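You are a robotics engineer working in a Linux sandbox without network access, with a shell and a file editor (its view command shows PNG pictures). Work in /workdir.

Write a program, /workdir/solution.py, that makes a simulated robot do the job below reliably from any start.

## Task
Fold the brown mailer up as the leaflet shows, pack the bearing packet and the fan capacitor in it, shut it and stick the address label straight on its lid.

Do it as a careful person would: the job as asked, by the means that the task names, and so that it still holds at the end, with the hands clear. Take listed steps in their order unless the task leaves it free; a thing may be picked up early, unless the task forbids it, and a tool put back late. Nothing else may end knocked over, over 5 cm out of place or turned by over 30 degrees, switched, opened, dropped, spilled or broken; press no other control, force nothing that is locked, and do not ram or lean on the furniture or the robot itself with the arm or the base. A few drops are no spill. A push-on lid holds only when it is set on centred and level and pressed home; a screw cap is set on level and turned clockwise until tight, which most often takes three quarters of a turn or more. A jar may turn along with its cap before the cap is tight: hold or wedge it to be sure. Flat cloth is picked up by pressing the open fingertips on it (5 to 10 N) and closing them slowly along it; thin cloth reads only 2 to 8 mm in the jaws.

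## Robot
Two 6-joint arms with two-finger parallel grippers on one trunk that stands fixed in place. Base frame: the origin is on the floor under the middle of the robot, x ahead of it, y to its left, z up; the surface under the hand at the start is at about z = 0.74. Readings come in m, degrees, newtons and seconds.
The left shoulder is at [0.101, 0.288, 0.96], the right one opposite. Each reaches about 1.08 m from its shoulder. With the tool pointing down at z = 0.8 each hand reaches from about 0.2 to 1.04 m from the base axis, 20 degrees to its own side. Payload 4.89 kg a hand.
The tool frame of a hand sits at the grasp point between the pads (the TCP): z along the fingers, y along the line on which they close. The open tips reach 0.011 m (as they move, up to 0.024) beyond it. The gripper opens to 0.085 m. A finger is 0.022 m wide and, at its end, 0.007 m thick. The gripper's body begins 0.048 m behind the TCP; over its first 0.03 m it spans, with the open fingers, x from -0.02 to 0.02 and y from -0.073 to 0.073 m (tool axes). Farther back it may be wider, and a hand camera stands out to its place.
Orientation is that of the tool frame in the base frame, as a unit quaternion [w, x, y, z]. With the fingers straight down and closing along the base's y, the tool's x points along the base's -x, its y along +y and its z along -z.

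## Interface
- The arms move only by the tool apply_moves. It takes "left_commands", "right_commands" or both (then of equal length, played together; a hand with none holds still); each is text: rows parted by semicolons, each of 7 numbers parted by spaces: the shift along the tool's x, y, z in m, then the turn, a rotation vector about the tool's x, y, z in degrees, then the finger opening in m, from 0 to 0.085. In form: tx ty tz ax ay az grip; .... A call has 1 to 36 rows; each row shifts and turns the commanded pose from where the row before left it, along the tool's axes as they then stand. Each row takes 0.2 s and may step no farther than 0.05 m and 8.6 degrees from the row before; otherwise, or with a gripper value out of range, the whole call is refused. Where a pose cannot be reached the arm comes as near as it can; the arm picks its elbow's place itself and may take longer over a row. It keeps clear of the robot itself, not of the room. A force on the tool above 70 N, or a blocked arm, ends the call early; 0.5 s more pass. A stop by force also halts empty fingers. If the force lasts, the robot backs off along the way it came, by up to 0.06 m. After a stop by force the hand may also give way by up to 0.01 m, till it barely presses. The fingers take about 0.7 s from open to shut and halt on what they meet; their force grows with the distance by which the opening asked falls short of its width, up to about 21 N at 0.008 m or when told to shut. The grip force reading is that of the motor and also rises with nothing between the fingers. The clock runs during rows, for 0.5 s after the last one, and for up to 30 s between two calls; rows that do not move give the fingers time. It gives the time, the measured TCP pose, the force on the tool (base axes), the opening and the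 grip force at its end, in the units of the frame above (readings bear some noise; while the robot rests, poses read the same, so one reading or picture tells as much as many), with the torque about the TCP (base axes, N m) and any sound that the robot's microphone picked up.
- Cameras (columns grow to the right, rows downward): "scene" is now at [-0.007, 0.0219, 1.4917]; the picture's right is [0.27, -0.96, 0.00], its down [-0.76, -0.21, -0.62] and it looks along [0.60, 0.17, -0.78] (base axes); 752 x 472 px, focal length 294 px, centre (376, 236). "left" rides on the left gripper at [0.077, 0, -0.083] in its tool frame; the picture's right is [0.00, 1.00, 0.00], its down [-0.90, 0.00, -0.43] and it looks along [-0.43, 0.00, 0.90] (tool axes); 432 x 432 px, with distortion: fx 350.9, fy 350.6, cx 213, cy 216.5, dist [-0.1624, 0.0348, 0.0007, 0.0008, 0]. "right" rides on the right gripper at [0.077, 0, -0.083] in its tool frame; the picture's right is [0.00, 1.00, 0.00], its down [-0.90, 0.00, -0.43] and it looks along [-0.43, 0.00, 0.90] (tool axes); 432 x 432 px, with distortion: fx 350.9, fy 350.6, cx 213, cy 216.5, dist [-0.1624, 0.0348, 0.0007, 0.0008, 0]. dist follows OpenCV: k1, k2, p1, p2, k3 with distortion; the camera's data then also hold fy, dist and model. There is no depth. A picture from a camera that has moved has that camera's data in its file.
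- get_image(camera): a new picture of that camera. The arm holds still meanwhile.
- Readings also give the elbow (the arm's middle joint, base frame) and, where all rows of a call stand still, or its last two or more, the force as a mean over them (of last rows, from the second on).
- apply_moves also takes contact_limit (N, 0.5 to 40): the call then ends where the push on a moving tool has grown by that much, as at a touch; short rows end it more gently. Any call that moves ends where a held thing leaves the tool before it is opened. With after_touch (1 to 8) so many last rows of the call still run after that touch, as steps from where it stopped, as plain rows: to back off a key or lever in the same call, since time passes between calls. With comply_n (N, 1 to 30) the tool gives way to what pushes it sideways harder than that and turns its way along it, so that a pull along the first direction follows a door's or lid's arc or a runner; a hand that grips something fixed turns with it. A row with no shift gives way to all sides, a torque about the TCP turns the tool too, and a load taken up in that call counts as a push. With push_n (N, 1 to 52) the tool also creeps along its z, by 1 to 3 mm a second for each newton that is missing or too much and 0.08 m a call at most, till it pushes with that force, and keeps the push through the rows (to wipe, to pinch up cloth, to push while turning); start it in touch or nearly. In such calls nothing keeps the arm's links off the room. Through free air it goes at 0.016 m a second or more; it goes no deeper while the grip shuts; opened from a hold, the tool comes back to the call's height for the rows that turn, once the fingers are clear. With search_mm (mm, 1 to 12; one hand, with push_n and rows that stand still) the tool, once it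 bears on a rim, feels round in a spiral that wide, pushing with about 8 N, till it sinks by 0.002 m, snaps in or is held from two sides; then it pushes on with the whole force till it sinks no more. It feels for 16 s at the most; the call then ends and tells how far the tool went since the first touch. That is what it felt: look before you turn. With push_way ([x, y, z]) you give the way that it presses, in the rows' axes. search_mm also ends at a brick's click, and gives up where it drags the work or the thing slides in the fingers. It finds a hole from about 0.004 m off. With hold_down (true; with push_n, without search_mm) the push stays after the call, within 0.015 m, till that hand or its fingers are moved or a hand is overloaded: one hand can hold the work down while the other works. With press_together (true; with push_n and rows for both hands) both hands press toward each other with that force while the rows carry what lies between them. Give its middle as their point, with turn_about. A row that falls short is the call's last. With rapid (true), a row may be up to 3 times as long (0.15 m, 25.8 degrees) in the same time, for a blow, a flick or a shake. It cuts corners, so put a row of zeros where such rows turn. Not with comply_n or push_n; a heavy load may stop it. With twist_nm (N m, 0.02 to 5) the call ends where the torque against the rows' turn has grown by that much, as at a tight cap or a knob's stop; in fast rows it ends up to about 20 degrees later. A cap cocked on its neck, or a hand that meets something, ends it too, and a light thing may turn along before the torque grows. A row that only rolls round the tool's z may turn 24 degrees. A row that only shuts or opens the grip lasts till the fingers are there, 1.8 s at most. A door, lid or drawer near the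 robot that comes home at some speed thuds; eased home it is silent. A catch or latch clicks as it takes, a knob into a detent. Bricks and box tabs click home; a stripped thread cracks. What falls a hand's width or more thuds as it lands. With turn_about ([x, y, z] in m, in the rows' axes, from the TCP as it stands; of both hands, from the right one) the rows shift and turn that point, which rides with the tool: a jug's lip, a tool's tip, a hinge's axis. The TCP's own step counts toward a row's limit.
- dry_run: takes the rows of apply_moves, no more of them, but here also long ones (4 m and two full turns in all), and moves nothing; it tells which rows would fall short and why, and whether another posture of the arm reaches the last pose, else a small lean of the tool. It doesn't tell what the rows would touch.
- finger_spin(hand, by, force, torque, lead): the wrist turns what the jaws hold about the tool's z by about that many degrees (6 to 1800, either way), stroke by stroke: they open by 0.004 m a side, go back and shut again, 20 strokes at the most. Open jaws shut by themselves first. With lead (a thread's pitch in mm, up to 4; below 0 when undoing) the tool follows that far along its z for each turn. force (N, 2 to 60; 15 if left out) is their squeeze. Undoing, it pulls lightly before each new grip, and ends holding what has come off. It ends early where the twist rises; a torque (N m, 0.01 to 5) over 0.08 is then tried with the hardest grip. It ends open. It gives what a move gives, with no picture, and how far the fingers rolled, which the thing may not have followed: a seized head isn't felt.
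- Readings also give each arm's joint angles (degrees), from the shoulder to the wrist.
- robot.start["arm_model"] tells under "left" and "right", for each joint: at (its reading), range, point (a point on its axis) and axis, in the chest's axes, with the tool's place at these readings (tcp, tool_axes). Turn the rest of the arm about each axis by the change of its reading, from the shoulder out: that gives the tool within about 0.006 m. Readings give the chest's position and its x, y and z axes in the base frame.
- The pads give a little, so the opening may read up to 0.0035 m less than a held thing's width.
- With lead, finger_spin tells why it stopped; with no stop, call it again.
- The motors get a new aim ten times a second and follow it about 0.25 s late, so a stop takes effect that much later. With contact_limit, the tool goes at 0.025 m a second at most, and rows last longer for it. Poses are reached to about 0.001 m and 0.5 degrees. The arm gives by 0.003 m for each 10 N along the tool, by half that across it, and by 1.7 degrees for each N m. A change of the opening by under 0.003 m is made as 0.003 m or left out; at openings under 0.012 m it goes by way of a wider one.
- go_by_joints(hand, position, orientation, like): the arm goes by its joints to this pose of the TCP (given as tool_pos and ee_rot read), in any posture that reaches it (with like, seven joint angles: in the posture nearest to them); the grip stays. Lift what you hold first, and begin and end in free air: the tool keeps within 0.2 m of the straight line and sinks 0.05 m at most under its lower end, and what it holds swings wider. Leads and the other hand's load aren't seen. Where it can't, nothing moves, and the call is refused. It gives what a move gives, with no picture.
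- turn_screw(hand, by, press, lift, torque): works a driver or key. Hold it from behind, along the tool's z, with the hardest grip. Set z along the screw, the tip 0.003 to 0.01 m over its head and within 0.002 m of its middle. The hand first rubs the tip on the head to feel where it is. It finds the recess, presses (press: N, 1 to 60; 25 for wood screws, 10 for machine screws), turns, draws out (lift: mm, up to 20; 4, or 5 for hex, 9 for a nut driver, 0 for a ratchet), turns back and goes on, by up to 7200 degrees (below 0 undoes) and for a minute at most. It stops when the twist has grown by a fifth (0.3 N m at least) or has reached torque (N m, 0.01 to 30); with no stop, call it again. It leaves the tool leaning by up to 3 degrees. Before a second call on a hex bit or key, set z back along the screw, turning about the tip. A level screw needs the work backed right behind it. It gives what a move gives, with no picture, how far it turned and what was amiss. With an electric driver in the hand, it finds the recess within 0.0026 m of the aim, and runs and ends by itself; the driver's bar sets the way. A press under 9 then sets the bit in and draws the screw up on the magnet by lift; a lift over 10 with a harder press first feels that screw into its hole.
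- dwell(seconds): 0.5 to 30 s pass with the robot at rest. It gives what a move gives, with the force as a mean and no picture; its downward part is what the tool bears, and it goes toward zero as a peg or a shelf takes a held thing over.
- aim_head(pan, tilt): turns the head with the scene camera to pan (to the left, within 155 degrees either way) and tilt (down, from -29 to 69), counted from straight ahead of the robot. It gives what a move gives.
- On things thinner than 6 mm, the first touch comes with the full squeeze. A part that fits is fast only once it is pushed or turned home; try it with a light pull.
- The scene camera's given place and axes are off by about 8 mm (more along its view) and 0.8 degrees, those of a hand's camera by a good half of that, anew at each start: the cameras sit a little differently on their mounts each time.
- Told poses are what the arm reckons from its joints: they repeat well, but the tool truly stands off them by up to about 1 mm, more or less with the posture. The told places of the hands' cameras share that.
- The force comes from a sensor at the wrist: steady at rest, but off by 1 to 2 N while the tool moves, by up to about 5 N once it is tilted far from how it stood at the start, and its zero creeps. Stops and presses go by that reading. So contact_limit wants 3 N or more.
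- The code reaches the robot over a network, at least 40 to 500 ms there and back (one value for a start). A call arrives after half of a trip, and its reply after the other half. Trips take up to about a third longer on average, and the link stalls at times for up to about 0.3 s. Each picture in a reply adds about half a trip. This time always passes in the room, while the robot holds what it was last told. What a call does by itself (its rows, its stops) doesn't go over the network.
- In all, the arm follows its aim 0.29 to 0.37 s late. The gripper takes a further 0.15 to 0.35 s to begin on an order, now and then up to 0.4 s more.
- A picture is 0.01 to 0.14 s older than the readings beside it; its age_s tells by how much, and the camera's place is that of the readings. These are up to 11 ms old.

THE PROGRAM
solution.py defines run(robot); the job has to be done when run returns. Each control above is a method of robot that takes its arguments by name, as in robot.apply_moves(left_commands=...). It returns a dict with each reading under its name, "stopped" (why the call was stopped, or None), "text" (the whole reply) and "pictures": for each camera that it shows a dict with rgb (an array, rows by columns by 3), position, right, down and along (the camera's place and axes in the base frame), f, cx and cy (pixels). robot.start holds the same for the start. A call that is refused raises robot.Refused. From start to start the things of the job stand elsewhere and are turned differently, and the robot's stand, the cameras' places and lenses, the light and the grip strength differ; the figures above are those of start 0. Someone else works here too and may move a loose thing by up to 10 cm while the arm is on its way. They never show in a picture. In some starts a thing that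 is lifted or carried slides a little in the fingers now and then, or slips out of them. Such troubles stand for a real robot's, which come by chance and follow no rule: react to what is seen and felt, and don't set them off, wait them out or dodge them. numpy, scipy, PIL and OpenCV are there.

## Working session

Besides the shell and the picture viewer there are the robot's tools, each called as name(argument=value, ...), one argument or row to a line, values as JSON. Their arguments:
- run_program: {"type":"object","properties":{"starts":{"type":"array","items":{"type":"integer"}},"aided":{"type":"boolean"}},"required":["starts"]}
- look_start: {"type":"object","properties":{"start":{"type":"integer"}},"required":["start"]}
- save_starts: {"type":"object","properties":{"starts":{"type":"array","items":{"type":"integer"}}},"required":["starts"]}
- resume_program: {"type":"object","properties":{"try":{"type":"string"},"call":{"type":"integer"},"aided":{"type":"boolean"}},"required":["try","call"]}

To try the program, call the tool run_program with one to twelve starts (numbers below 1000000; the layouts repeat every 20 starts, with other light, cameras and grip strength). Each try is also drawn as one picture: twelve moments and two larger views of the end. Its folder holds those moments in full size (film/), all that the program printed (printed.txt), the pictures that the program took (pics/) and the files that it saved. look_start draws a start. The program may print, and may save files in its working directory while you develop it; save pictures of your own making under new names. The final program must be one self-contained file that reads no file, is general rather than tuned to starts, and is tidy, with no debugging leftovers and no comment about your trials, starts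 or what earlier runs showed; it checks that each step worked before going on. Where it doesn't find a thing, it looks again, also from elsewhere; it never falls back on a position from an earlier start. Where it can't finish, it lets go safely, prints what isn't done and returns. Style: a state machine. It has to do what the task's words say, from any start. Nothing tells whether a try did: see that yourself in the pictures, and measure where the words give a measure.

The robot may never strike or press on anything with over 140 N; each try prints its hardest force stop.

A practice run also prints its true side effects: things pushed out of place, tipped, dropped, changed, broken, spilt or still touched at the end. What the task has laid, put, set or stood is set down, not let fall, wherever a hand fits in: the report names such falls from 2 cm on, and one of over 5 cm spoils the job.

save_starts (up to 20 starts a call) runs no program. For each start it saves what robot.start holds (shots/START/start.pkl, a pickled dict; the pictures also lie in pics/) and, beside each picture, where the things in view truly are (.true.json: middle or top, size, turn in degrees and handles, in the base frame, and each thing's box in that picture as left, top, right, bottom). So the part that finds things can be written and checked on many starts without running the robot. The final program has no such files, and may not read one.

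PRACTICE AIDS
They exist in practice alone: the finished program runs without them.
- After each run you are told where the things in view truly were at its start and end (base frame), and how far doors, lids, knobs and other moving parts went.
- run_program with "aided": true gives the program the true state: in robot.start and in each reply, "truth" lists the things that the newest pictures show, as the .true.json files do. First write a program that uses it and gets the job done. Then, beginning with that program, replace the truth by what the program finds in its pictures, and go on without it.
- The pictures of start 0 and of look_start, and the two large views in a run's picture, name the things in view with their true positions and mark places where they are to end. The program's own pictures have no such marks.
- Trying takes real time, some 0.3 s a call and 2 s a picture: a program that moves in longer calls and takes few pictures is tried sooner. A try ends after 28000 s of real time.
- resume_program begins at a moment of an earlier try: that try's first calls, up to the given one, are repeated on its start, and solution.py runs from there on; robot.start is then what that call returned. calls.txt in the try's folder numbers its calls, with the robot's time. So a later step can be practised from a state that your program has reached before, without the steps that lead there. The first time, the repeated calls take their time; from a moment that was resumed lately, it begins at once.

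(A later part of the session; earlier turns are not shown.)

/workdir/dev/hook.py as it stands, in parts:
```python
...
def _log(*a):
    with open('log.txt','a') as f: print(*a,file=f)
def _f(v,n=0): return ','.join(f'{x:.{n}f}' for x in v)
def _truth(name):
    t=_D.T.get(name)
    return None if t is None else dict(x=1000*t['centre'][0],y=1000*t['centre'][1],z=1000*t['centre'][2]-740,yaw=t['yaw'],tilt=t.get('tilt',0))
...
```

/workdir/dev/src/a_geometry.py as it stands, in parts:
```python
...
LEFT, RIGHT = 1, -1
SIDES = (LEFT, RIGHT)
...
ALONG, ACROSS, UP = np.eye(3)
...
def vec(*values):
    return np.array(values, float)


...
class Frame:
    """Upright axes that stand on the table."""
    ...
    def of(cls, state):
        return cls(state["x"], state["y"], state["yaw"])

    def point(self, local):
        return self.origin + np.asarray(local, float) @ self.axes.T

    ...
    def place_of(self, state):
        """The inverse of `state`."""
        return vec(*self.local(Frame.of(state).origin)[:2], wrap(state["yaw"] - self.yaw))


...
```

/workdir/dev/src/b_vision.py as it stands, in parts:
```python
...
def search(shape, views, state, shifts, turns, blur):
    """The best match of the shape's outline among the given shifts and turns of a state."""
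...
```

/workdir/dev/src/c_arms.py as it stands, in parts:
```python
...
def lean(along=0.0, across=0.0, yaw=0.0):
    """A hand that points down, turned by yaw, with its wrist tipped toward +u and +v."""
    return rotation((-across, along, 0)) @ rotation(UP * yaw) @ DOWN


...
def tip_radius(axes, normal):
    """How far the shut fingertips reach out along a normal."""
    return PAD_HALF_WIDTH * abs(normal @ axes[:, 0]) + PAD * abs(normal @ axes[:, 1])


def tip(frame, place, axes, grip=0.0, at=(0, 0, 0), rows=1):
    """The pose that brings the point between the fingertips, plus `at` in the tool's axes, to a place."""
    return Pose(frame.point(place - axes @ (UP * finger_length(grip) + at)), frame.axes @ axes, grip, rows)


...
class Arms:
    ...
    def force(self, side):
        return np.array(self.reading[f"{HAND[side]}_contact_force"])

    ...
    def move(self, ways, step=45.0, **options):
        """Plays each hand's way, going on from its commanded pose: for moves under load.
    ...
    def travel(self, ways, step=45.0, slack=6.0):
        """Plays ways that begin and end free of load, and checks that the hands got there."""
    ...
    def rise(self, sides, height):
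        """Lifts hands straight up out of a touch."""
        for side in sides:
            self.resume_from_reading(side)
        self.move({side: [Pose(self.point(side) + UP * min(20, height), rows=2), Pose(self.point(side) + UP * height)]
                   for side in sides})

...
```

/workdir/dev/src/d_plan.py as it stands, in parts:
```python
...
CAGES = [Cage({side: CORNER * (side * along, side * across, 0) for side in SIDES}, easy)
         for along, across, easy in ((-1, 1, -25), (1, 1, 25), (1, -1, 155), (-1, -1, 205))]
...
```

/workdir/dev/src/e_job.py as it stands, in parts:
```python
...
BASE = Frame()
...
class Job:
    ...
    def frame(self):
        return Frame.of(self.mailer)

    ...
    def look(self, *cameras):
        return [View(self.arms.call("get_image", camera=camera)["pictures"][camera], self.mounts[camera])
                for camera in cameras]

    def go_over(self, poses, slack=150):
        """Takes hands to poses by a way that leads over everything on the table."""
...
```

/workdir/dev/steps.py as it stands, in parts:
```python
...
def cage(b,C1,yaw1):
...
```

resume_program(
  try="054_start6",
  call=79,
  aided=true,
)

```text
start 6: the program crashed; ended at 188 s after 30 calls; force stops 1, the hardest at 70 N; side effects: none; picture: runs/059_start6/film.png
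truly, at the start (base frame, m): brown mailer middle [0.563, 0.084, 0.741], turned -29.0 degrees; bearing packet middle [0.451, 0.319, 0.749], turned -131.0 degrees; brown mailer inside top [0.565, 0.088, 0.743], turned -29.0 degrees; fan capacitor middle [0.552, 0.485, 0.749], turned 167.0 degrees; address label middle [0.51, -0.286, 0.81], turned -82.0 degrees; label feeder middle [0.565, -0.278, 0.792], turned -82.0 degrees; brown mailer right front ear middle [0.626, -0.055, 0.741], turned to -0.0 degrees (shut 90.0, open 0.0); brown mailer right wall top middle [0.707, 0.004, 0.741], turned to 0.0 degrees (shut 90.0, open 0.0); brown mailer right inner wall middle [0.737, -0.013, 0.741], turned to 0.0 degrees (shut 90.0, open 0.0); brown mailer right outer wall middle [0.677, 0.021, 0.741], turned to 0.0 degrees (shut 90.0, open 0.0); brown mailer front wall middle [0.518, 0.003, 0.741], turned to 0.0 degrees (shut 90.0, open 0.0); brown mailer right back ear middle [0.715, 0.105, 0.741], turned to 0.0 degrees (shut 90.0, open 0.0); brown mailer left lid wing middle [0.557, 0.3, 0.741], turned to 0.0 degrees (shut 90.0, open 0.0); brown mailer tuck flap middle [0.695, 0.322, 0.741], turned to -0.0 degrees (shut 90.0, open 0.0); brown mailer left front ear middle [0.412, 0.063, 0.741], turned to -0.0 degrees (shut 90.0, open 0.0); brown mailer lid middle [0.653, 0.245, 0.741], turned to -0.0 degrees (shut 90.0, open 0.0)
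truly, at the end (base frame, m): brown mailer middle [0.465, 0.124, 0.742], turned -90.0 degrees; bearing packet middle [0.444, 0.566, 0.749], turned -90.0 degrees; brown mailer inside top [0.469, 0.124, 0.743], turned -90.0 degrees; fan capacitor middle [0.552, 0.485, 0.749], turned 167.0 degrees; address label middle [0.51, -0.286, 0.81], turned -82.0 degrees; brown mailer left front ear middle [0.373, 0.247, 0.742], turned to -0.0 degrees (shut 90.0, open 0.0); brown mailer right lid wing middle [0.65, 0.014, 0.742], turned to 0.2 degrees (shut 90.0, open 0.0); brown mailer right back ear middle [0.557, 0.002, 0.742], turned to 0.0 degrees (shut 90.0, open 0.0); brown mailer left outer wall middle [0.464, 0.254, 0.742], turned to 0.1 degrees (shut 90.0, open 0.0); brown mailer left wall top middle [0.464, 0.289, 0.742], turned to 0.4 degrees (shut 90.0, open 0.0); brown mailer left inner wall middle [0.464, 0.323, 0.742], turned to 0.5 degrees (shut 90.0, open 0.0); brown mailer front wall middle [0.372, 0.124, 0.742], turned to 0.0 degrees (shut 90.0, open 0.0); brown mailer right outer wall middle [0.465, -0.006, 0.742], turned to -0.0 degrees (shut 90.0, open 0.0); brown mailer lid middle [0.649, 0.125, 0.742], turned to 0.0 degrees (shut 90.0, open 0.0); brown mailer right wall top middle [0.465, -0.041, 0.742], turned to 0.5 degrees (shut 90.0, open 0.0); brown mailer back wall middle [0.558, 0.125, 0.742], turned to -0.0 degrees (shut 90.0, open 0.0)
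truly, parts that move: brown mailer right front ear turns from 90 (shut) to 0 (open) degrees: -0 at the start, -0 to 0.1 on the way, 0.1 at the end; brown mailer right wall top turns from 90 (shut) to 0 (open) degrees: 0 at the start, 0 to 0.5 on the way, 0.5 at the end; brown mailer right inner wall turns from 90 (shut) to 0 (open) degrees: 0 at the start, 0 to 0 on the way, 0 at the end; brown mailer right outer wall turns from 90 (shut) to 0 (open) degrees: 0 at the start, 0 to 0 on the way, -0 at the end; brown mailer front wall turns from 90 (shut) to 0 (open) degrees: 0 at the start, 0 to 0.1 on the way, 0 at the end; brown mailer right back ear turns from 90 (shut) to 0 (open) degrees: 0 at the start, -0.1 to 0.4 on the way, 0 at the end; brown mailer left lid wing turns from 90 (shut) to 0 (open) degrees: 0 at the start, 0 to 0.3 on the way, 0.3 at the end; brown mailer tuck flap turns from 90 (shut) to 0 (open) degrees: -0 at the start, -0 to -0 on the way, -0 at the end
Traceback (most recent call last):
  File "solution.py", line 1729, in run
    return experiment(j)
  File "solution.py", line 1751, in experiment
    j.bring_to_edge()
    ~~~~~~~~~~~~~~~^^
  File "solution.py", line 1712, in f
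    try: return f0(self)
                ~~^^^^^^
  File "solution.py", line 1051, in bring_to_edge
    self.slide(*strokes[0])
    ~~~~~~~~~~^^^^^^^^^^^^^
  File "solution.py", line 1750, in <lambda>
    Job.slide=lambda s,c,t:slide(c,t)
                           ~~~~~^^^^^
  File "solution.py", line 1744, in slide
    arms.travel({side: [fingers(j.mailer, side, 8, 4, 3)] for side in SIDES})
    ~~~~~~~~~~~^^^^^^^^^^^^^^^^^^^^^^^^^^^^^^^^^^^^^^^^^^^^^^^^^^^^^^^^^^^^^^
  File "solution.py", line 590, in travel
    raise Trouble(f"the {HAND[side]} hand did not reach its place")
<run_path>.Trouble: the left hand did not reach its place
```

```bash
cd /workdir; dev/l | cut -c1-140 | tail -n +6 | grep -v ':1744'
```

```text
TRY 4 -1 10 {}
#86 [143] slide:1745 l:-78.3,163.1,0.4 F=0,0,1 r:77.4,-163.5,0.9 F=0,0,3
#87 [145] slide:1747 l:-29.9,194.4,0.4 F=0,0,1 r:12.3,-155.2,1.0 F=2,-1,3 | mailer@476,133,1,-92,0
#88 [148] slide:1747 l:-72.4,159.1,2.6 F=3,3,6 r:72.7,-158.6,3.0 F=-6,2,12 | mailer@476,115,2,-84,0
TRY 4 -1 20 {}
#90 [151] slide:1745 l:-78.7,163.0,3.0 F=-2,1,7 r:79.2,-163.2,3.3 F=2,-0,7
#91 [153] slide:1747 l:-30.9,194.0,2.7 F=-2,-4,9 r:14.2,-153.2,3.4 F=3,-1,6
#92 [155] slide:1747 l:-72.3,160.5,2.8 F=4,3,8 r:73.7,-158.2,3.3 F=-4,1,9
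TRY 4 -0.3 10 {}
#94 [158] slide:1745 l:-79.2,162.7,2.7 F=-3,2,7 r:77.8,-163.2,3.6 F=-0,-2,5
#95 [161] slide:1747 l:-30.8,193.2,2.7 F=-2,-4,10 r:13.2,-153.4,3.4 F=3,-0,4 | mailer@476,117,2,-85,0
#96 [164] slide:1747 l:-72.4,159.5,3.0 F=4,3,6 r:72.7,-158.6,3.2 F=-4,0,7
TRY 4 -2 10 {}
#98 [167] slide:1745 l:-78.8,163.3,2.6 F=-4,2,11 r:78.2,-162.9,3.3 F=-2,-0,8
#99 [169] slide:1747 l:-29.7,193.2,2.8 F=-2,-4,9 r:14.5,-153.5,3.4 F=5,0,8 | mailer@477,119,2,-86,0
#100 [172] slide:1747 l:-71.2,159.9,2.6 F=4,4,8 r:73.4,-158.2,3.0 F=-5,-0,10
TRY 4 -1 10 {}
#102 [175] slide:1745 l:-79.1,162.3,2.8 F=-4,1,9 r:78.7,-163.3,3.0 F=-1,-0,6
#103 [178] slide:1747 l:-30.4,192.8,2.5 F=-3,-5,11 r:14.8,-154.6,3.3 F=5,-1,8
#104 [180] slide:1747 l:-72.3,159.3,2.9 F=4,2,8 r:73.6,-158.4,3.3 F=-2,2,7
TRY 0 -2.5 10 {}
#106 [184] slide:1745 l:-78.5,162.4,2.0 F=-5,3,12 r:79.2,-163.5,-0.2 F=2,-0,4
#107 [185] slide:1747 l:-67.9,162.9,2.2 F=1,2,2 r:66.7,-160.4,0.3 F=-0,1,-0 STOP stopped in row 4 (left hand): the force on the tool passed 
TROUBLE stopped in row 4 (left hand): the force on the too
#108 [187] slide:1749 l:-70.8,159.7,2.0 F=6,7,15 r:73.5,-159.9,-0.2 F=-6,-2,8
TRY 0 -2.5 20 {}
TROUBLE bring_to_edge the left hand did not reach its place
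```

```bash
cd /workdir; cat > dev/x.py <<'EOF'
CALL=79
def experiment(j):
    arms=j.arms;cage=CAGES[0]
    def fingers(state, side, height, gap=0.0, rows=1):
        corner = cage.corners[side]
        axes = lean(*(-L*np.sign(corner[:2])),0)
        return tip(Frame.of(state), corner + gap * np.sign(corner) + (height+tip_radius(axes,UP)) * UP, axes, rows=rows)
    L=0
    j.go_over({side: fingers(j.mailer, side, 50, 4) for side in SIDES}, slack=6)
    G=[(500,118,16),(490,135,-20)];k=0
    for L,h,step,gap in ((2,-1,7,2.5),(2,-1,12,2.5),(2,-1.7,20,2.5),(0,-1,7,2.5),(0,-1,12,2.5),(-1.5,-1.5,12,2.5),(0,-1,20,2.5)):
      for rep in range(4):
        k+=1;j.look('scene');t=_truth('brown mailer');j.mailer.update(x=t['x'],y=t['y'],yaw=t['yaw']+90)
        states=[dict(x=x,y=y,yaw=w) for x,y,w in np.linspace((t['x'],t['y'],t['yaw']+90),G[k%2],7)]
        try:
            arms.travel({side: [fingers(j.mailer, side, 8, gap, 3),fingers(j.mailer, side, h, gap, 5)] for side in SIDES})
            arms.move({side: [fingers(state, side, h,gap) for state in states] for side in SIDES},step=step);r=''
        except Trouble as e: r=str(e)[:40]
        z=[round(arms.point(s)[2]-fingers(j.mailer,s,0).point[2],1) for s in SIDES]
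        arms.rise(SIDES,20);j.look('scene');t=_truth('brown mailer')
        _log('TRY',L,h,step,gap,'err',_f(vec(t['x'],t['y'],t['yaw']+90)-G[k%2]),'z',_f(z,1),r)
EOF
dev/mk runs/054_start6/state_0079_bring_to_edge.pk dev/x.py
```

```text
(no output)
```

resume_program(
  try="054_start6",
  call=79,
  aided=true,
)

```text
start 6: the program ran to its end; ended at 321 s after 141 calls; force stops 12, the hardest at 70 N; side effects: none; picture: runs/060_start6/film.png
truly, at the start (base frame, m): brown mailer middle [0.563, 0.084, 0.741], turned -29.0 degrees; bearing packet middle [0.451, 0.319, 0.749], turned -131.0 degrees; brown mailer inside top [0.565, 0.088, 0.743], turned -29.0 degrees; fan capacitor middle [0.552, 0.485, 0.749], turned 167.0 degrees; address label middle [0.51, -0.286, 0.81], turned -82.0 degrees; label feeder middle [0.565, -0.278, 0.792], turned -82.0 degrees; brown mailer right front ear middle [0.626, -0.055, 0.741], turned to -0.0 degrees (shut 90.0, open 0.0); brown mailer right wall top middle [0.707, 0.004, 0.741], turned to 0.0 degrees (shut 90.0, open 0.0); brown mailer right inner wall middle [0.737, -0.013, 0.741], turned to 0.0 degrees (shut 90.0, open 0.0); brown mailer right outer wall middle [0.677, 0.021, 0.741], turned to 0.0 degrees (shut 90.0, open 0.0); brown mailer front wall middle [0.518, 0.003, 0.741], turned to 0.0 degrees (shut 90.0, open 0.0); brown mailer right back ear middle [0.715, 0.105, 0.741], turned to 0.0 degrees (shut 90.0, open 0.0); brown mailer left lid wing middle [0.557, 0.3, 0.741], turned to 0.0 degrees (shut 90.0, open 0.0); brown mailer tuck flap middle [0.695, 0.322, 0.741], turned to -0.0 degrees (shut 90.0, open 0.0); brown mailer left front ear middle [0.412, 0.063, 0.741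], turned to -0.0 degrees (shut 90.0, open 0.0); brown mailer lid middle [0.653, 0.245, 0.741], turned to -0.0 degrees (shut 90.0, open 0.0)
truly, at the end (base frame, m): brown mailer middle [0.473, 0.099, 0.742], turned -85.0 degrees; brown mailer inside top [0.477, 0.1, 0.743], turned -85.0 degrees; fan capacitor middle [0.552, 0.485, 0.749], turned 167.0 degrees; address label middle [0.51, -0.286, 0.81], turned -82.0 degrees; brown mailer left front ear middle [0.371, 0.214, 0.742], turned to -0.0 degrees (shut 90.0, open 0.0); brown mailer right back ear middle [0.575, -0.015, 0.742], turned to -0.0 degrees (shut 90.0, open 0.0); brown mailer right lid wing middle [0.667, 0.005, 0.742], turned to 0.4 degrees (shut 90.0, open 0.0); brown mailer left wall top middle [0.459, 0.264, 0.742], turned to 0.7 degrees (shut 90.0, open 0.0); brown mailer left outer wall middle [0.462, 0.229, 0.742], turned to -0.0 degrees (shut 90.0, open 0.0); brown mailer left inner wall middle [0.456, 0.298, 0.742], turned to -0.1 degrees (shut 90.0, open 0.0); brown mailer back wall middle [0.566, 0.107, 0.742], turned to -0.5 degrees (shut 90.0, open 0.0); brown mailer right outer wall middle [0.484, -0.03, 0.742], turned to -0.0 degrees (shut 90.0, open 0.0); brown mailer lid middle [0.657, 0.115, 0.742], turned to 0.3 degrees (shut 90.0, open 0.0); brown mailer right wall top middle [0.487, -0.065, 0.742], turned to 0.3 degrees (shut 90.0, open 0.0); brown mailer right inner wall middle [0.49, -0.099, 0.742], turned to 0.3 degrees (shut 90.0, open 0.0); brown mailer front wall middle [0.381, 0.092, 0.742], turned to 0.1 degrees (shut 90.0, open 0.0)
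truly, parts that move: brown mailer right front ear turns from 90 (shut) to 0 (open) degrees: -0 at the start, -0 to -0 on the way, -0 at the end; brown mailer right wall top turns from 90 (shut) to 0 (open) degrees: 0 at the start, 0 to 0.4 on the way, 0.3 at the end; brown mailer right inner wall turns from 90 (shut) to 0 (open) degrees: 0 at the start, 0 to 0.3 on the way, 0.3 at the end; brown mailer right outer wall turns from 90 (shut) to 0 (open) degrees: 0 at the start, 0 to 0.2 on the way, -0 at the end; brown mailer front wall turns from 90 (shut) to 0 (open) degrees: 0 at the start, 0 to 0.1 on the way, 0.1 at the end; brown mailer right back ear turns from 90 (shut) to 0 (open) degrees: 0 at the start, -0.2 to 2.3 on the way, -0 at the end; brown mailer left lid wing turns from 90 (shut) to 0 (open) degrees: 0 at the start, 0 to 0 on the way, 0 at the end; brown mailer tuck flap turns from 90 (shut) to 0 (open) degrees: -0 at the start, -0 to -0 on the way, 0 at the end
```

```bash
cd /workdir; dev/l TRY | cut -c1-140
```

```text
== 060_start6
TRY 2 -1 7 2.5 err -2,-4,14 z -0.8,-0.2 stopped in row 14 (left hand): the force
TRY 2 -1 7 2.5 err -18,2,-16 z 1.6,-0.4 
TRY 2 -1 7 2.5 err -1,-1,1 z -0.4,-0.6 
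TRY 2 -1 7 2.5 err -19,10,-30 z 1.9,2.5 
TRY 2 -1 12 2.5 err -1,-4,1 z -1.1,-0.2 
TRY 2 -1 12 2.5 err -19,9,-31 z 2.1,-0.7 stopped in row 10 (right hand): the forc
TRY 2 -1 12 2.5 err -1,-4,1 z -1.0,-0.3 
TRY 2 -1 12 2.5 err -17,9,-31 z 1.9,2.1 
TRY 2 -1.7 20 2.5 err -3,-4,1 z -0.8,-0.3 
TRY 2 -1.7 20 2.5 err -19,8,-31 z 1.8,2.4 
TRY 2 -1.7 20 2.5 err -4,-6,3 z -1.1,-0.2 stopped in row 7 (left hand): the force 
TRY 2 -1.7 20 2.5 err -18,7,-30 z 1.8,2.3 
TRY 0 -1 7 2.5 err -4,-4,1 z -0.6,-0.0 
TRY 0 -1 7 2.5 err -26,-15,-9 z -0.6,0.1 
TRY 0 -1 7 2.5 err -16,-31,22 z -0.7,3.0 stopped in row 6 (left hand): the force 
TRY 0 -1 7 2.5 err -25,-13,-12 z -0.5,-0.1 stopped in row 6 (right hand): the force
TRY 0 -1 12 2.5 err -20,-26,20 z -0.3,-0.1 stopped in row 5 (left hand): the force 
TRY 0 -1 12 2.5 err -9,-3,-2 z -0.6,-0.1 
TRY 0 -1 12 2.5 err -3,-11,20 z -0.6,-0.0 stopped in row 8 (left hand): the force 
TRY 0 -1 12 2.5 err -8,-2,-4 z -0.6,-0.1 stopped in row 7 (right hand): the force
TRY -1.5 -1.5 12 2.5 err -2,-18,28 z 0.9,-0.2 stopped in row 5 (left hand): the force 
TRY -1.5 -1.5 12 2.5 err -6,-2,-2 z -0.6,-0.4 
TRY -1.5 -1.5 12 2.5 err 0,-15,28 z -1.0,-0.3 stopped in row 5 (left hand): the force 
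TRY -1.5 -1.5 12 2.5 err -6,-2,-2 z -0.7,-0.3 
TRY 0 -1 20 2.5 err -5,-16,24 z 1.1,2.0 stopped in row 5 (left hand): the force 
TRY 0 -1 20 2.5 err -17,-11,-6 z -0.7,2.5 
TRY 0 -1 20 2.5 err -11,-17,17 z 0.2,0.3 stopped in row 5 (left hand): the force 
TRY 0 -1 20 2.5 err -27,-19,-11 z -0.7,-0.0 
```

```bash
cd /workdir; for r in 054_start6 058_start6 059_start6 060_start6; do python3 - $r <<'EOF'
import re,sys
T=open(f'/workdir/runs/{sys.argv[1]}/texts.txt').read().split('\n#')
prev=None
for t in T:
    g=lambda k:re.search(k+r': \[(.*?)\]',t)
    if 'passed its limit' in t:
        h=re.search(r'row (\d+) \((\w+) hand',t);s=h.group(2)
        print(sys.argv[1][:3],s,h.group(1),'from',re.search(s+r'_tool_pos: \[(.*?)\]',prev).group(1),'at',g(s+'_tool_pos').group(1),'J',g(s+'_joint angles').group(1))
    if g('left_tool_pos'): prev=t
EOF
done
```

```text
054 left 12 from 0.4588, 0.2317, 0.7633 at 0.4747, 0.2701, 0.7636 J 2.0, 20.5, 0.0, 133.6, 154.1, 89.8, 39.5
054 left 11 from 0.477, 0.2783, 0.7637 at 0.5157, 0.2915, 0.7632 J -0.6, 23.3, 0.0, 128.3, 151.4, 90.2, 16.3
054 left 4 from 0.3706, 0.2551, 0.7637 at 0.378, 0.2544, 0.766 J 5.7, 12.7, 0.0, 146.6, 159.6, 90.2, 20.4
054 left 4 from 0.3695, 0.2645, 0.7635 at 0.3728, 0.2619, 0.7639 J 4.5, 12.5, 0.0, 147.6, 159.8, 90.2, 19.2
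054 left 6 from 0.3682, 0.262, 0.7638 at 0.3823, 0.2706, 0.7635 J 2.6, 12.9, 0.0, 147.0, 159.8, 89.9, 13.3
058 left 4 from 0.3724, 0.2525, 0.7635 at 0.3798, 0.258, 0.7639 J 4.8, 13.2, 0.0, 146.5, 159.4, 89.8, 18.2
058 left 3 from 0.3729, 0.2521, 0.7637 at 0.3756, 0.2523, 0.7634 J 6.0, 13.2, 0.0, 146.7, 159.9, 90.0, 21.5
059 left 4 from 0.3702, 0.2534, 0.7662 at 0.3803, 0.2567, 0.7664 J 5.0, 12.7, 0.0, 146.3, 158.9, 89.8, 18.5
060 left 14 from 0.3726, 0.2515, 0.7641 at 0.4294, 0.295, 0.764 J -0.2, 16.3, 0.0, 139.7, 153.7, 91.8, -5.5
060 right 10 from 0.5079, -0.0452, 0.7643 at 0.5753, -0.0346, 0.7641 J 25.7, 38.5, 0.0, 98.5, 136.8, 92.4, 23.8
060 left 7 from 0.45, 0.3003, 0.764 at 0.4645, 0.3072, 0.7637 J -1.5, 19.0, 0.0, 135.4, 152.8, 92.4, -19.6
060 left 6 from 0.3791, 0.2535, 0.7634 at 0.3921, 0.2654, 0.7635 J 3.3, 13.9, 0.0, 145.4, 159.3, 89.7, 6.1
060 right 6 from 0.5563, -0.0549, 0.7641 at 0.571, -0.0465, 0.7641 J 23.9, 37.3, 0.0, 100.7, 137.7, 90.0, 18.7
060 left 5 from 0.388, 0.2612, 0.7635 at 0.396, 0.2688, 0.7639 J 2.7, 14.1, 0.0, 144.9, 158.7, 89.7, 4.2
060 left 8 from 0.3777, 0.2531, 0.7638 at 0.41, 0.2825, 0.7636 J 0.2, 14.8, 0.0, 143.9, 158.6, 89.4, 1.6
060 right 7 from 0.564, -0.0378, 0.764 at 0.6077, -0.0222, 0.7641 J 24.7, 41.7, 0.0, 91.9, 132.9, 90.2, 11.8
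060 left 5 from 0.3833, 0.2584, 0.7639 at 0.3941, 0.2697, 0.7656 J 1.7, 13.4, 0.0, 146.7, 161.6, 88.5, 9.2
060 left 5 from 0.38, 0.2546, 0.7639 at 0.3936, 0.2687, 0.7637 J 2.0, 13.8, 0.0, 146.5, 161.6, 88.8, 10.0
060 left 5 from 0.3813, 0.2541, 0.7636 at 0.4007, 0.2724, 0.7653 J 2.1, 14.1, 0.0, 144.5, 158.4, 89.9, 8.2
060 left 5 from 0.3799, 0.252, 0.7637 at 0.4122, 0.2803, 0.7644 J 0.9, 14.8, 0.0, 143.3, 157.8, 90.0, -0.4
```

```bash
cd /workdir; cat > dev/x.py <<'EOF'
CALL=79
def experiment(j):
    arms=j.arms;side=RIGHT
    P=[(420,-120),(420,-200),(460,-200),(460,-120),(420,-120)]
    P=[(380,-100),(380,-200),(440,-200),(440,-120),(380,-100)]
    def at(p,h,axes,g): return tip(BASE,vec(*p,h+tip_radius(axes,UP)+g/2*abs(axes[2,1])),axes,g)
    j.go_over({side:at(P[0],40,lean(),0)})
    for L,g,h,step in (((0,0,0),0,-1,12),((0,0,30),0,-1,12),((0,0,0),0,-2.5,12),((0,0,0),14,-1,12),((8,0,0),0,-1,12),((0,8,0),0,-1,12),((8,8,0),0,-1,12),((0,0,0),0,-1,3)):
        out=[];ax=lean(*L)
        for a,b in zip(P,P[1:]):
            arms.travel({side:[at(a,6,ax,g)._replace(rows=3),at(a,h,ax,g)._replace(rows=4)]});f0=arms.force(side)
            try: arms.move({side:[at(b,h,ax,g)]},step=step);r=''
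            except Trouble as e: r='STOP'+str(e)[14:18]
            out.append(f'[{f0[2]:.0f}>{_f(arms.force(side))} {r}]');arms.rise([side],6)
        _log('TRY',L,g,h,step,*out)
EOF
dev/mk runs/054_start6/state_0079_bring_to_edge.pk dev/x.py
```

```text
(no output)
```

resume_program(
  try="054_start6",
  call=79,
)

```text
start 6: the program ran to its end; ended at 327 s after 97 calls; force stops 9, the hardest at 70 N; side effects: none; picture: runs/061_start6/film.png
truly, at the start (base frame, m): brown mailer middle [0.563, 0.084, 0.741], turned -29.0 degrees; bearing packet middle [0.451, 0.319, 0.749], turned -131.0 degrees; brown mailer inside top [0.565, 0.088, 0.743], turned -29.0 degrees; fan capacitor middle [0.552, 0.485, 0.749], turned 167.0 degrees; address label middle [0.51, -0.286, 0.81], turned -82.0 degrees; label feeder middle [0.565, -0.278, 0.792], turned -82.0 degrees; brown mailer right front ear middle [0.626, -0.055, 0.741], turned to -0.0 degrees (shut 90.0, open 0.0); brown mailer right wall top middle [0.707, 0.004, 0.741], turned to 0.0 degrees (shut 90.0, open 0.0); brown mailer right inner wall middle [0.737, -0.013, 0.741], turned to 0.0 degrees (shut 90.0, open 0.0); brown mailer right outer wall middle [0.677, 0.021, 0.741], turned to 0.0 degrees (shut 90.0, open 0.0); brown mailer front wall middle [0.518, 0.003, 0.741], turned to 0.0 degrees (shut 90.0, open 0.0); brown mailer right back ear middle [0.715, 0.105, 0.741], turned to 0.0 degrees (shut 90.0, open 0.0); brown mailer left lid wing middle [0.557, 0.3, 0.741], turned to 0.0 degrees (shut 90.0, open 0.0); brown mailer tuck flap middle [0.695, 0.322, 0.741], turned to -0.0 degrees (shut 90.0, open 0.0); brown mailer left front ear middle [0.412, 0.063, 0.741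], turned to -0.0 degrees (shut 90.0, open 0.0); brown mailer lid middle [0.653, 0.245, 0.741], turned to -0.0 degrees (shut 90.0, open 0.0)
truly, at the end (base frame, m): brown mailer middle [0.49, 0.118, 0.742], turned -74.0 degrees; bearing packet middle [0.444, 0.566, 0.749], turned -90.0 degrees; brown mailer inside top [0.493, 0.119, 0.743], turned -74.0 degrees; fan capacitor middle [0.552, 0.485, 0.749], turned 167.0 degrees; address label middle [0.51, -0.286, 0.81], turned -82.0 degrees; brown mailer right front ear middle [0.435, -0.024, 0.742], turned to -0.0 degrees (shut 90.0, open 0.0); brown mailer right wall top middle [0.534, -0.04, 0.742], turned to 0.0 degrees (shut 90.0, open 0.0); brown mailer right inner wall middle [0.544, -0.073, 0.742], turned to 0.0 degrees (shut 90.0, open 0.0); brown mailer right outer wall middle [0.525, -0.007, 0.742], turned to -0.0 degrees (shut 90.0, open 0.0); brown mailer front wall middle [0.4, 0.093, 0.742], turned to -0.0 degrees (shut 90.0, open 0.0); label feeder middle [0.565, -0.278, 0.792], turned -82.0 degrees; brown mailer right back ear middle [0.611, 0.026, 0.742], turned to 0.4 degrees (shut 90.0, open 0.0); brown mailer left front ear middle [0.368, 0.211, 0.742], turned to -0.0 degrees (shut 90.0, open 0.0); brown mailer back wall middle [0.579, 0.144, 0.742], turned to 0.0 degrees (shut 90.0, open 0.0); brown mailer left outer wall middle [0.454, 0.243, 0.742], turned to -0.0 degrees (shut 90.0, open 0.0); brown mailer left wall top middle [0.445, 0.277, 0.742], turned to 0.0 degrees (shut 90.0, open 0.0)
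truly, parts that move: brown mailer right front ear turns from 90 (shut) to 0 (open) degrees: -0 at the start, -0 to -0 on the way, -0 at the end; brown mailer right wall top turns from 90 (shut) to 0 (open) degrees: 0 at the start, 0 to 0 on the way, 0 at the end; brown mailer right inner wall turns from 90 (shut) to 0 (open) degrees: 0 at the start, 0 to 0 on the way, 0 at the end; brown mailer right outer wall turns from 90 (shut) to 0 (open) degrees: 0 at the start, 0 to 0 on the way, -0 at the end; brown mailer front wall turns from 90 (shut) to 0 (open) degrees: 0 at the start, 0 to 0 on the way, -0 at the end; brown mailer right back ear turns from 90 (shut) to 0 (open) degrees: 0 at the start, 0 to 0.4 on the way, 0.4 at the end; brown mailer left lid wing turns from 90 (shut) to 0 (open) degrees: 0 at the start, 0 to 0 on the way, 0 at the end; brown mailer tuck flap turns from 90 (shut) to 0 (open) degrees: -0 at the start, -0 to -0 on the way, -0 at the end
```

```bash
cd /workdir; dev/l TRY | cut -c1-170; dev/l 'slide:1072' 054_start[027] | cut -c1-150
```

```text
== 061_start6
TRY (0, 0, 0) 0 -1 12 [2>-0,4,4 ] [5>-0,0,2 STOP 5 (] [4>0,2,2 STOP 7 (] [0>2,0,3 ]
TRY (0, 0, 30) 0 -1 12 [5>-1,4,4 ] [3>0,0,1 STOP 5 (] [5>-0,1,1 STOP 4 (] [6>4,-0,6 ]
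TRY (0, 0, 0) 0 -2.5 12 [6>-1,7,7 ] [7>1,1,3 STOP 3 (] [8>-1,-0,3 STOP 7 (] [6>5,-1,6 ]
TRY (0, 0, 0) 14 -1 12 [4>-0,4,4 ] [2>-1,2,3 STOP 4 (] [3>0,-1,4 ] [1>2,1,3 ]
TRY (8, 0, 0) 0 -1 12 [2>-1,5,5 ] [2>-1,0,0 STOP 4 (] [4>-0,-4,6 ] [1>-0,1,1 ]
TRY (0, 8, 0) 0 -1 12 [0>-2,3,3 ] [1>-0,1,1 ] [0>0,2,0 ] [0>0,1,0 ]
TRY (8, 8, 0) 0 -1 12 [0>-0,1,0 ] [2>-2,1,2 ] [2>-1,-2,4 ] [2>2,0,3 ]
TRY (0, 0, 0) 0 -1 3 [3>-1,4,4 ] [3>1,0,1 STOP 11 ] [3>-2,-2,4 ] [2>2,-1,3 ]
== 054_start0
#31 [46] slide:1072 l:12.2,158.2,-0.2 F=4,-1,4 r:8.0,-159.1,-0.3 F=1,0,-1 | mailer@427,83,2,-90,0
== 054_start2
#50 [85] slide:1072 l:-18.6,-191.4,-0.1 F=-2,0,3 r:23.1,156.1,-0.7 F=3,0,3 | mailer@572,108,2,-175,0
#66 [115] slide:1072 l:-88.3,-161.8,-0.0 F=-4,3,6 r:245.8,-50.2,-0.5 F=-2,-2,3 | mailer@477,20,1,-92,0
#82 [141] slide:1072 l:-29.1,159.2,-0.2 F=3,-1,3 r:-20.3,-158.7,-0.5 F=3,0,3 | mailer@378,19,2,-90,0
== 054_start7
#30 [42] slide:1072 l:-6.8,225.8,1.5 F=-0,-0,0 r:34.4,-123.0,0.2 F=2,-3,3 | mailer@662,9,1,-91,0
#46 [66] slide:1072 l:-14.5,158.9,-0.2 F=4,-1,3 r:-6.9,-160.2,0.2 F=3,-0,3 | mailer@577,10,2,-90,0
```

```bash
cd /workdir; ls runs/057_start9/state* | head -3; cat > dev/x.py <<'EOF'
CALL=17
def experiment(j):
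    arms=j.arms;cage=CAGES[1]
    def fingers(state, side, height, gap=0.0, rows=1):
        corner = cage.corners[side]
        axes = lean(*(-L*np.sign(corner[:2])),0)
        return tip(Frame.of(state), corner + gap * np.sign(corner) + (height+tip_radius(axes,UP)) * UP, axes, rows=rows)
    L=0
    j.go_over({side: fingers(j.mailer, side, 50, 4) for side in SIDES}, slack=6)
    G=[(722,-57,34),(700,-50,10)];k=0
    for L,h,step,gap in ((0,0.5,5,4),(0,1.0,5,4),(0,1.5,5,4),(0,0.5,12,4),(0,1.0,12,4),(-2,0,8,4),(-2,0.5,8,4),(0,0.5,5,0)):
      for rep in range(2):
        k+=1;j.look('scene');t=_truth('brown mailer');j.mailer.update(x=t['x'],y=t['y'],yaw=t['yaw']+90)
        g=G[0] if abs(t['yaw']+90-G[1][2])<12 else G[1]
        states=[dict(x=x,y=y,yaw=w) for x,y,w in np.linspace((t['x'],t['y'],t['yaw']+90),g,7)]
        try:
            arms.travel({side: [fingers(j.mailer, side, 8, 4, 3),fingers(j.mailer, side, h, 4, 5)] for side in SIDES})
            z0=[round(arms.point(s)[2]-fingers(j.mailer,s,0).point[2],1) for s in SIDES]
            arms.move({side: [fingers(state, side, h,gap) for state in states] for side in SIDES},step=step);r=''
        except Trouble as e: r=str(e)[:40]
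        z=[round(arms.point(s)[2]-fingers(j.mailer,s,0).point[2],1) for s in SIDES]
        arms.rise(SIDES,20);j.look('scene');t=_truth('brown mailer')
        _log('TRY',L,h,step,gap,'to',g[2],'err',_f(vec(t['x'],t['y'],t['yaw']+90)-g),'z',_f(z0,1),'>',_f(z,1),r)
EOF
dev/mk runs/057_start9/state_0017_bring_to_edge.pk dev/x.py
```

```text
runs/057_start9/state_0000_survey.pk
runs/057_start9/state_0017_bring_to_edge.pk
runs/057_start9/state_0030_bring_to_edge.pk
```

resume_program(
  try="057_start9",
  call=17,
  aided=true,
)

```text
start 9: the program ran to its end; ended at 169 s after 81 calls; force stops 0; side effects: none; picture: runs/062_start9/film.png
truly, at the start (base frame, m): brown mailer middle [0.722, -0.057, 0.741], turned -56.0 degrees; bearing packet middle [0.668, 0.227, 0.749], turned 20.0 degrees; brown mailer inside top [0.725, -0.055, 0.743], turned -56.0 degrees; fan capacitor middle [0.869, 0.235, 0.749], turned -149.0 degrees; address label middle [0.711, -0.475, 0.81], turned -80.0 degrees; brown mailer right front ear middle [0.715, -0.21, 0.741], turned to -0.0 degrees (shut 90.0, open 0.0); label feeder middle [0.766, -0.466, 0.792], turned -80.0 degrees; brown mailer left inner wall middle [0.61, 0.108, 0.741], turned to 0.0 degrees (shut 90.0, open 0.0); brown mailer left wall top middle [0.63, 0.08, 0.741], turned to 0.0 degrees (shut 90.0, open 0.0); brown mailer right inner wall middle [0.833, -0.222, 0.741], turned to 0.0 degrees (shut 90.0, open 0.0); brown mailer right wall top middle [0.814, -0.193, 0.741], turned to 0.0 degrees (shut 90.0, open 0.0); brown mailer left outer wall middle [0.649, 0.051, 0.741], turned to 0.0 degrees (shut 90.0, open 0.0); brown mailer right outer wall middle [0.795, -0.164, 0.741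], turned to 0.0 degrees (shut 90.0, open 0.0); brown mailer front wall middle [0.645, -0.109, 0.741], turned to 0.0 degrees (shut 90.0, open 0.0); brown mailer left front ear middle [0.577, -0.007, 0.741], turned to -0.0 degrees (shut 90.0, open 0.0); brown mailer left back ear middle [0.729, 0.096, 0.741], turned to 0.0 degrees (shut 90.0, open 0.0)
truly, at the end (base frame, m): brown mailer middle [0.738, -0.062, 0.742], turned -65.0 degrees; bearing packet middle [0.668, 0.227, 0.749], turned 20.0 degrees; brown mailer inside top [0.742, -0.06, 0.743], turned -65.0 degrees; fan capacitor middle [0.869, 0.235, 0.749], turned -149.0 degrees; address label middle [0.711, -0.475, 0.81], turned -80.0 degrees; brown mailer left back ear middle [0.769, 0.088, 0.742], turned to 0.5 degrees (shut 90.0, open 0.0); brown mailer right front ear middle [0.707, -0.212, 0.742], turned to -0.0 degrees (shut 90.0, open 0.0); brown mailer left wall top middle [0.668, 0.087, 0.742], turned to 0.1 degrees (shut 90.0, open 0.0); brown mailer left outer wall middle [0.683, 0.056, 0.742], turned to 0.0 degrees (shut 90.0, open 0.0); brown mailer left inner wall middle [0.654, 0.118, 0.742], turned to 0.0 degrees (shut 90.0, open 0.0); brown mailer left lid wing middle [0.859, 0.117, 0.742], turned to 0.0 degrees (shut 90.0, open 0.0); brown mailer front wall middle [0.654, -0.101, 0.742], turned to -0.1 degrees (shut 90.0, open 0.0); brown mailer right outer wall middle [0.793, -0.18, 0.742], turned to 0.0 degrees (shut 90.0, open 0.0); brown mailer right wall top middle [0.808, -0.211, 0.742], turned to 0.0 degrees (shut 90.0, open 0.0); brown mailer back wall middle [0.823, -0.022, 0.742], turned to 0.0 degrees (shut 90.0, open 0.0); brown mailer right inner wall middle [0.823, -0.242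, 0.742], turned to 0.0 degrees (shut 90.0, open 0.0)
truly, parts that move: brown mailer right front ear turns from 90 (shut) to 0 (open) degrees: -0 at the start, -0 to -0 on the way, -0 at the end; brown mailer left inner wall turns from 90 (shut) to 0 (open) degrees: 0 at the start, 0 to 0 on the way, 0 at the end; brown mailer left wall top turns from 90 (shut) to 0 (open) degrees: 0 at the start, 0 to 0.1 on the way, 0.1 at the end; brown mailer right inner wall turns from 90 (shut) to 0 (open) degrees: 0 at the start, 0 to 0 on the way, 0 at the end; brown mailer right wall top turns from 90 (shut) to 0 (open) degrees: 0 at the start, 0 to 0 on the way, 0 at the end; brown mailer left outer wall turns from 90 (shut) to 0 (open) degrees: 0 at the start, 0 to 0 on the way, 0 at the end; brown mailer right outer wall turns from 90 (shut) to 0 (open) degrees: 0 at the start, 0 to 0 on the way, 0 at the end; brown mailer front wall turns from 90 (shut) to 0 (open) degrees: 0 at the start, -0.2 to 0.1 on the way, -0.1 at the end
```

```bash
cd /workdir; dev/l TRY | cut -c1-170
```

```text
== 062_start9
TRY 0 0.5 5 4 to 10 err 39,-10,17 z 0.3,0.4 > 0.6,0.2 
TRY 0 0.5 5 4 to 10 err 39,-10,16 z 1.1,1.1 > 0.6,0.6 
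TRY 0 1.0 5 4 to 10 err 39,-9,16 z 1.0,1.5 > 1.0,1.3 
TRY 0 1.0 5 4 to 10 err 39,-9,15 z 1.2,0.7 > 1.1,1.2 
TRY 0 1.5 5 4 to 10 err 39,-9,15 z 1.7,1.9 > 2.0,1.6 
TRY 0 1.5 5 4 to 10 err 39,-9,15 z 1.2,2.0 > 1.4,1.8 
TRY 0 0.5 12 4 to 10 err 37,-6,14 z 0.5,0.6 > 1.4,0.4 
TRY 0 0.5 12 4 to 10 err 38,-6,14 z 0.4,1.1 > 0.8,0.8 
TRY 0 1.0 12 4 to 10 err 37,-6,14 z 0.8,1.1 > 1.3,1.2 
TRY 0 1.0 12 4 to 10 err 37,-6,13 z 1.3,1.1 > 1.5,1.1 
TRY -2 0 8 4 to 10 err 37,-5,13 z 0.2,-0.0 > 0.6,-0.1 
TRY -2 0 8 4 to 10 err 34,-2,11 z 0.5,-0.0 > 0.4,-0.1 
TRY -2 0.5 8 4 to 34 err 5,-5,-2 z 0.9,0.1 > 0.8,0.4 
TRY -2 0.5 8 4 to 10 err 28,-12,22 z 0.3,0.3 > 1.9,1.9 
TRY 0 0.5 5 0 to 10 err 38,-12,15 z 0.3,-0.0 > 0.3,0.3 
TRY 0 0.5 5 0 to 10 err 38,-12,15 z 0.3,0.9 > 0.5,0.2 
```

```bash
cd /workdir; cat > dev/x.py <<'EOF'
CALL=17
def experiment(j):
    arms=j.arms;side=RIGHT
    def sync():
        j.look('scene');t=_truth('brown mailer');j.mailer.update(x=t['x'],y=t['y'],yaw=t['yaw']+90)
    def P(u,v,h,rows=1): return tip(j.frame,vec(u,v,h),lean(),rows=rows)
    j.go_over({side: P(-85,-162,40)})
    for name,a,d,h in (('ear',(-85,-161),(0,1),0.6),('ear',(-85,-161),(0,1),-1),('flap',(-76,-190),(1,0),0.6),('flap',(-76,-190),(1,0),-1),('ear',(-85,-161),(-1,.5),0.6),('ear',(-85,-161),(-1,.5),-1),('ear',(-85,-161),(0,1),1.5)):
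        sync();out=[]
        arms.travel({side:[P(*a,20),P(*a,6,2),P(*a,h,4)]})
        for s in (3,6,9,12,18,24):
            arms.move({side:[P(*(vec(*a)+s*vec(*d)),h,3)]});t=_truth('brown mailer')
            z=arms.point(side)[2]-P(0,0,0).point[2]
            out.append(f"[z{z:.1f} F{_f(arms.force(side)@j.frame.axes)} d{_f(j.frame.place_of({**t,'yaw':t['yaw']+90}))}]")
        arms.rise([side],20);_log('TRY',name,d,h,*out)
EOF
dev/mk runs/057_start9/state_0017_bring_to_edge.pk dev/x.py
```

```text
(no output)
```

resume_program(
  try="057_start9",
  call=17,
  aided=true,
)

```text
start 9: the program ran to its end; ended at 114 s after 64 calls; force stops 0; side effects: none; picture: runs/063_start9/film.png
truly, at the start (base frame, m): brown mailer middle [0.722, -0.057, 0.741], turned -56.0 degrees; bearing packet middle [0.668, 0.227, 0.749], turned 20.0 degrees; brown mailer inside top [0.725, -0.055, 0.743], turned -56.0 degrees; fan capacitor middle [0.869, 0.235, 0.749], turned -149.0 degrees; address label middle [0.711, -0.475, 0.81], turned -80.0 degrees; brown mailer right front ear middle [0.715, -0.21, 0.741], turned to -0.0 degrees (shut 90.0, open 0.0); label feeder middle [0.766, -0.466, 0.792], turned -80.0 degrees; brown mailer left inner wall middle [0.61, 0.108, 0.741], turned to 0.0 degrees (shut 90.0, open 0.0); brown mailer left wall top middle [0.63, 0.08, 0.741], turned to 0.0 degrees (shut 90.0, open 0.0); brown mailer right inner wall middle [0.833, -0.222, 0.741], turned to 0.0 degrees (shut 90.0, open 0.0); brown mailer right wall top middle [0.814, -0.193, 0.741], turned to 0.0 degrees (shut 90.0, open 0.0); brown mailer left outer wall middle [0.649, 0.051, 0.741], turned to 0.0 degrees (shut 90.0, open 0.0); brown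 mailer right outer wall middle [0.795, -0.164, 0.741], turned to 0.0 degrees (shut 90.0, open 0.0); brown mailer front wall middle [0.645, -0.109, 0.741], turned to 0.0 degrees (shut 90.0, open 0.0); brown mailer left front ear middle [0.577, -0.007, 0.741], turned to -0.0 degrees (shut 90.0, open 0.0); brown mailer left back ear middle [0.729, 0.096, 0.741], turned to 0.0 degrees (shut 90.0, open 0.0)
truly, at the end (base frame, m): brown mailer middle [0.72, -0.021, 0.742], turned -58.0 degrees; bearing packet middle [0.668, 0.228, 0.749], turned 20.0 degrees; brown mailer inside top [0.723, -0.019, 0.743], turned -58.0 degrees; fan capacitor middle [0.869, 0.235, 0.749], turned -149.0 degrees; brown mailer right front ear middle [0.706, -0.173, 0.741], turned to -0.0 degrees (shut 90.0, open 0.0); brown mailer right outer wall middle [0.788, -0.132, 0.742], turned to 0.0 degrees (shut 90.0, open 0.0); brown mailer right wall top middle [0.807, -0.161, 0.742], turned to -0.0 degrees (shut 90.0, open 0.0); brown mailer right inner wall middle [0.825, -0.19, 0.742], turned to 0.0 degrees (shut 90.0, open 0.0); brown mailer front wall middle [0.641, -0.07, 0.742], turned to -0.0 degrees (shut 90.0, open 0.0); brown mailer right back ear middle [0.862, -0.077, 0.742], turned to 0.0 degrees (shut 90.0, open 0.0); brown mailer back wall middle [0.799, 0.028, 0.741], turned to -0.0 degrees (shut 90.0, open 0.0); brown mailer left front ear middle [0.577, 0.035, 0.742], turned to 0.0 degrees (shut 90.0, open 0.0); brown mailer right lid wing middle [0.936, -0.017, 0.742], turned to 0.0 degrees (shut 90.0, open 0.0); brown mailer left outer wall middle [0.651, 0.089, 0.742], turned to 0.0 degrees (shut 90.0, open 0.0); label feeder middle [0.766, -0.466, 0.792], turned -80.0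 degrees; brown mailer lid middle [0.877, 0.076, 0.741], turned to 0.0 degrees (shut 90.0, open 0.0)
truly, parts that move: brown mailer right front ear turns from 90 (shut) to 0 (open) degrees: -0 at the start, -0.1 to 1.1 on the way, -0 at the end; brown mailer left inner wall turns from 90 (shut) to 0 (open) degrees: 0 at the start, 0 to 0 on the way, 0 at the end; brown mailer left wall top turns from 90 (shut) to 0 (open) degrees: 0 at the start, 0 to 0 on the way, 0 at the end; brown mailer right inner wall turns from 90 (shut) to 0 (open) degrees: 0 at the start, 0 to 0 on the way, 0 at the end; brown mailer right wall top turns from 90 (shut) to 0 (open) degrees: 0 at the start, 0 to 0 on the way, -0 at the end; brown mailer left outer wall turns from 90 (shut) to 0 (open) degrees: 0 at the start, 0 to 0 on the way, 0 at the end; brown mailer right outer wall turns from 90 (shut) to 0 (open) degrees: 0 at the start, 0 to 0 on the way, 0 at the end; brown mailer front wall turns from 90 (shut) to 0 (open) degrees: 0 at the start, 0 to 0 on the way, -0 at the end
```

```bash
cd /workdir; dev/l TRY | cut -c1-270
```

```text
== 063_start9
TRY ear (0, 1) 0.6 [z0.5 F-0,-1,0 d1,1,0] [z0.4 F-0,-1,0 d1,3,-1] [z0.4 F-1,-1,0 d1,5,-1] [z1.0 F0,-1,2 d1,7,-2] [z2.9 F-1,-3,5 d1,7,-2] [z2.9 F-1,-4,6 d1,7,-2]
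TRY ear (0, 1) -1 [z-0.0 F0,-3,3 d0,0,0] [z-0.1 F-0,-3,3 d1,3,0] [z0.1 F0,-3,3 d1,5,-1] [z0.1 F-1,-4,3 d1,8,-1] [z-0.1 F-0,-3,3 d3,12,-2] [z0.1 F-0,-4,3 d3,17,-3]
TRY flap (1, 0) 0.6 [z0.3 F0,-1,-0 d0,0,0] [z0.2 F0,-0,0 d0,0,0] [z0.2 F-0,-0,0 d2,-1,0] [z0.5 F0,-1,-0 d3,-1,1] [z0.5 F-1,-0,0 d6,-2,2] [z0.1 F-1,-1,-0 d8,-2,3]
TRY flap (1, 0) -1 [z0.1 F-3,0,4 d0,0,0] [z-0.0 F-4,-0,5 d0,0,0] [z-0.0 F-4,-1,4 d1,-1,0] [z-0.1 F-3,-0,4 d2,-0,0] [z-0.0 F-3,-0,3 d5,-1,2] [z-0.1 F-4,-0,4 d8,-1,3]
TRY ear (-1, 0.5) 0.6 [z0.8 F1,-0,0 d0,0,0] [z0.5 F-0,-1,0 d0,0,0] [z0.5 F0,-0,0 d-1,1,-1] [z0.4 F-0,-0,0 d-1,2,-1] [z1.7 F1,-1,2 d-1,3,-1] [z2.5 F2,-2,5 d-1,3,-1]
TRY ear (-1, 0.5) -1 [z0.3 F2,-1,3 d0,0,0] [z0.1 F3,-1,4 d0,0,0] [z0.1 F3,-1,3 d1,1,-1] [z0.3 F2,-1,3 d-0,1,-1] [z0.2 F2,-2,2 d0,4,-2] [z0.2 F3,-2,4 d-2,6,-2]
TRY ear (0, 1) 1.5 [z1.6 F0,-0,0 d0,0,0] [z2.5 F1,-2,3 d0,0,0] [z2.9 F0,-2,3 d0,0,0] [z3.0 F0,-2,3 d0,0,0] [z2.9 F1,-2,4 d0,0,0] [z3.0 F0,-3,4 d0,0,0]
```

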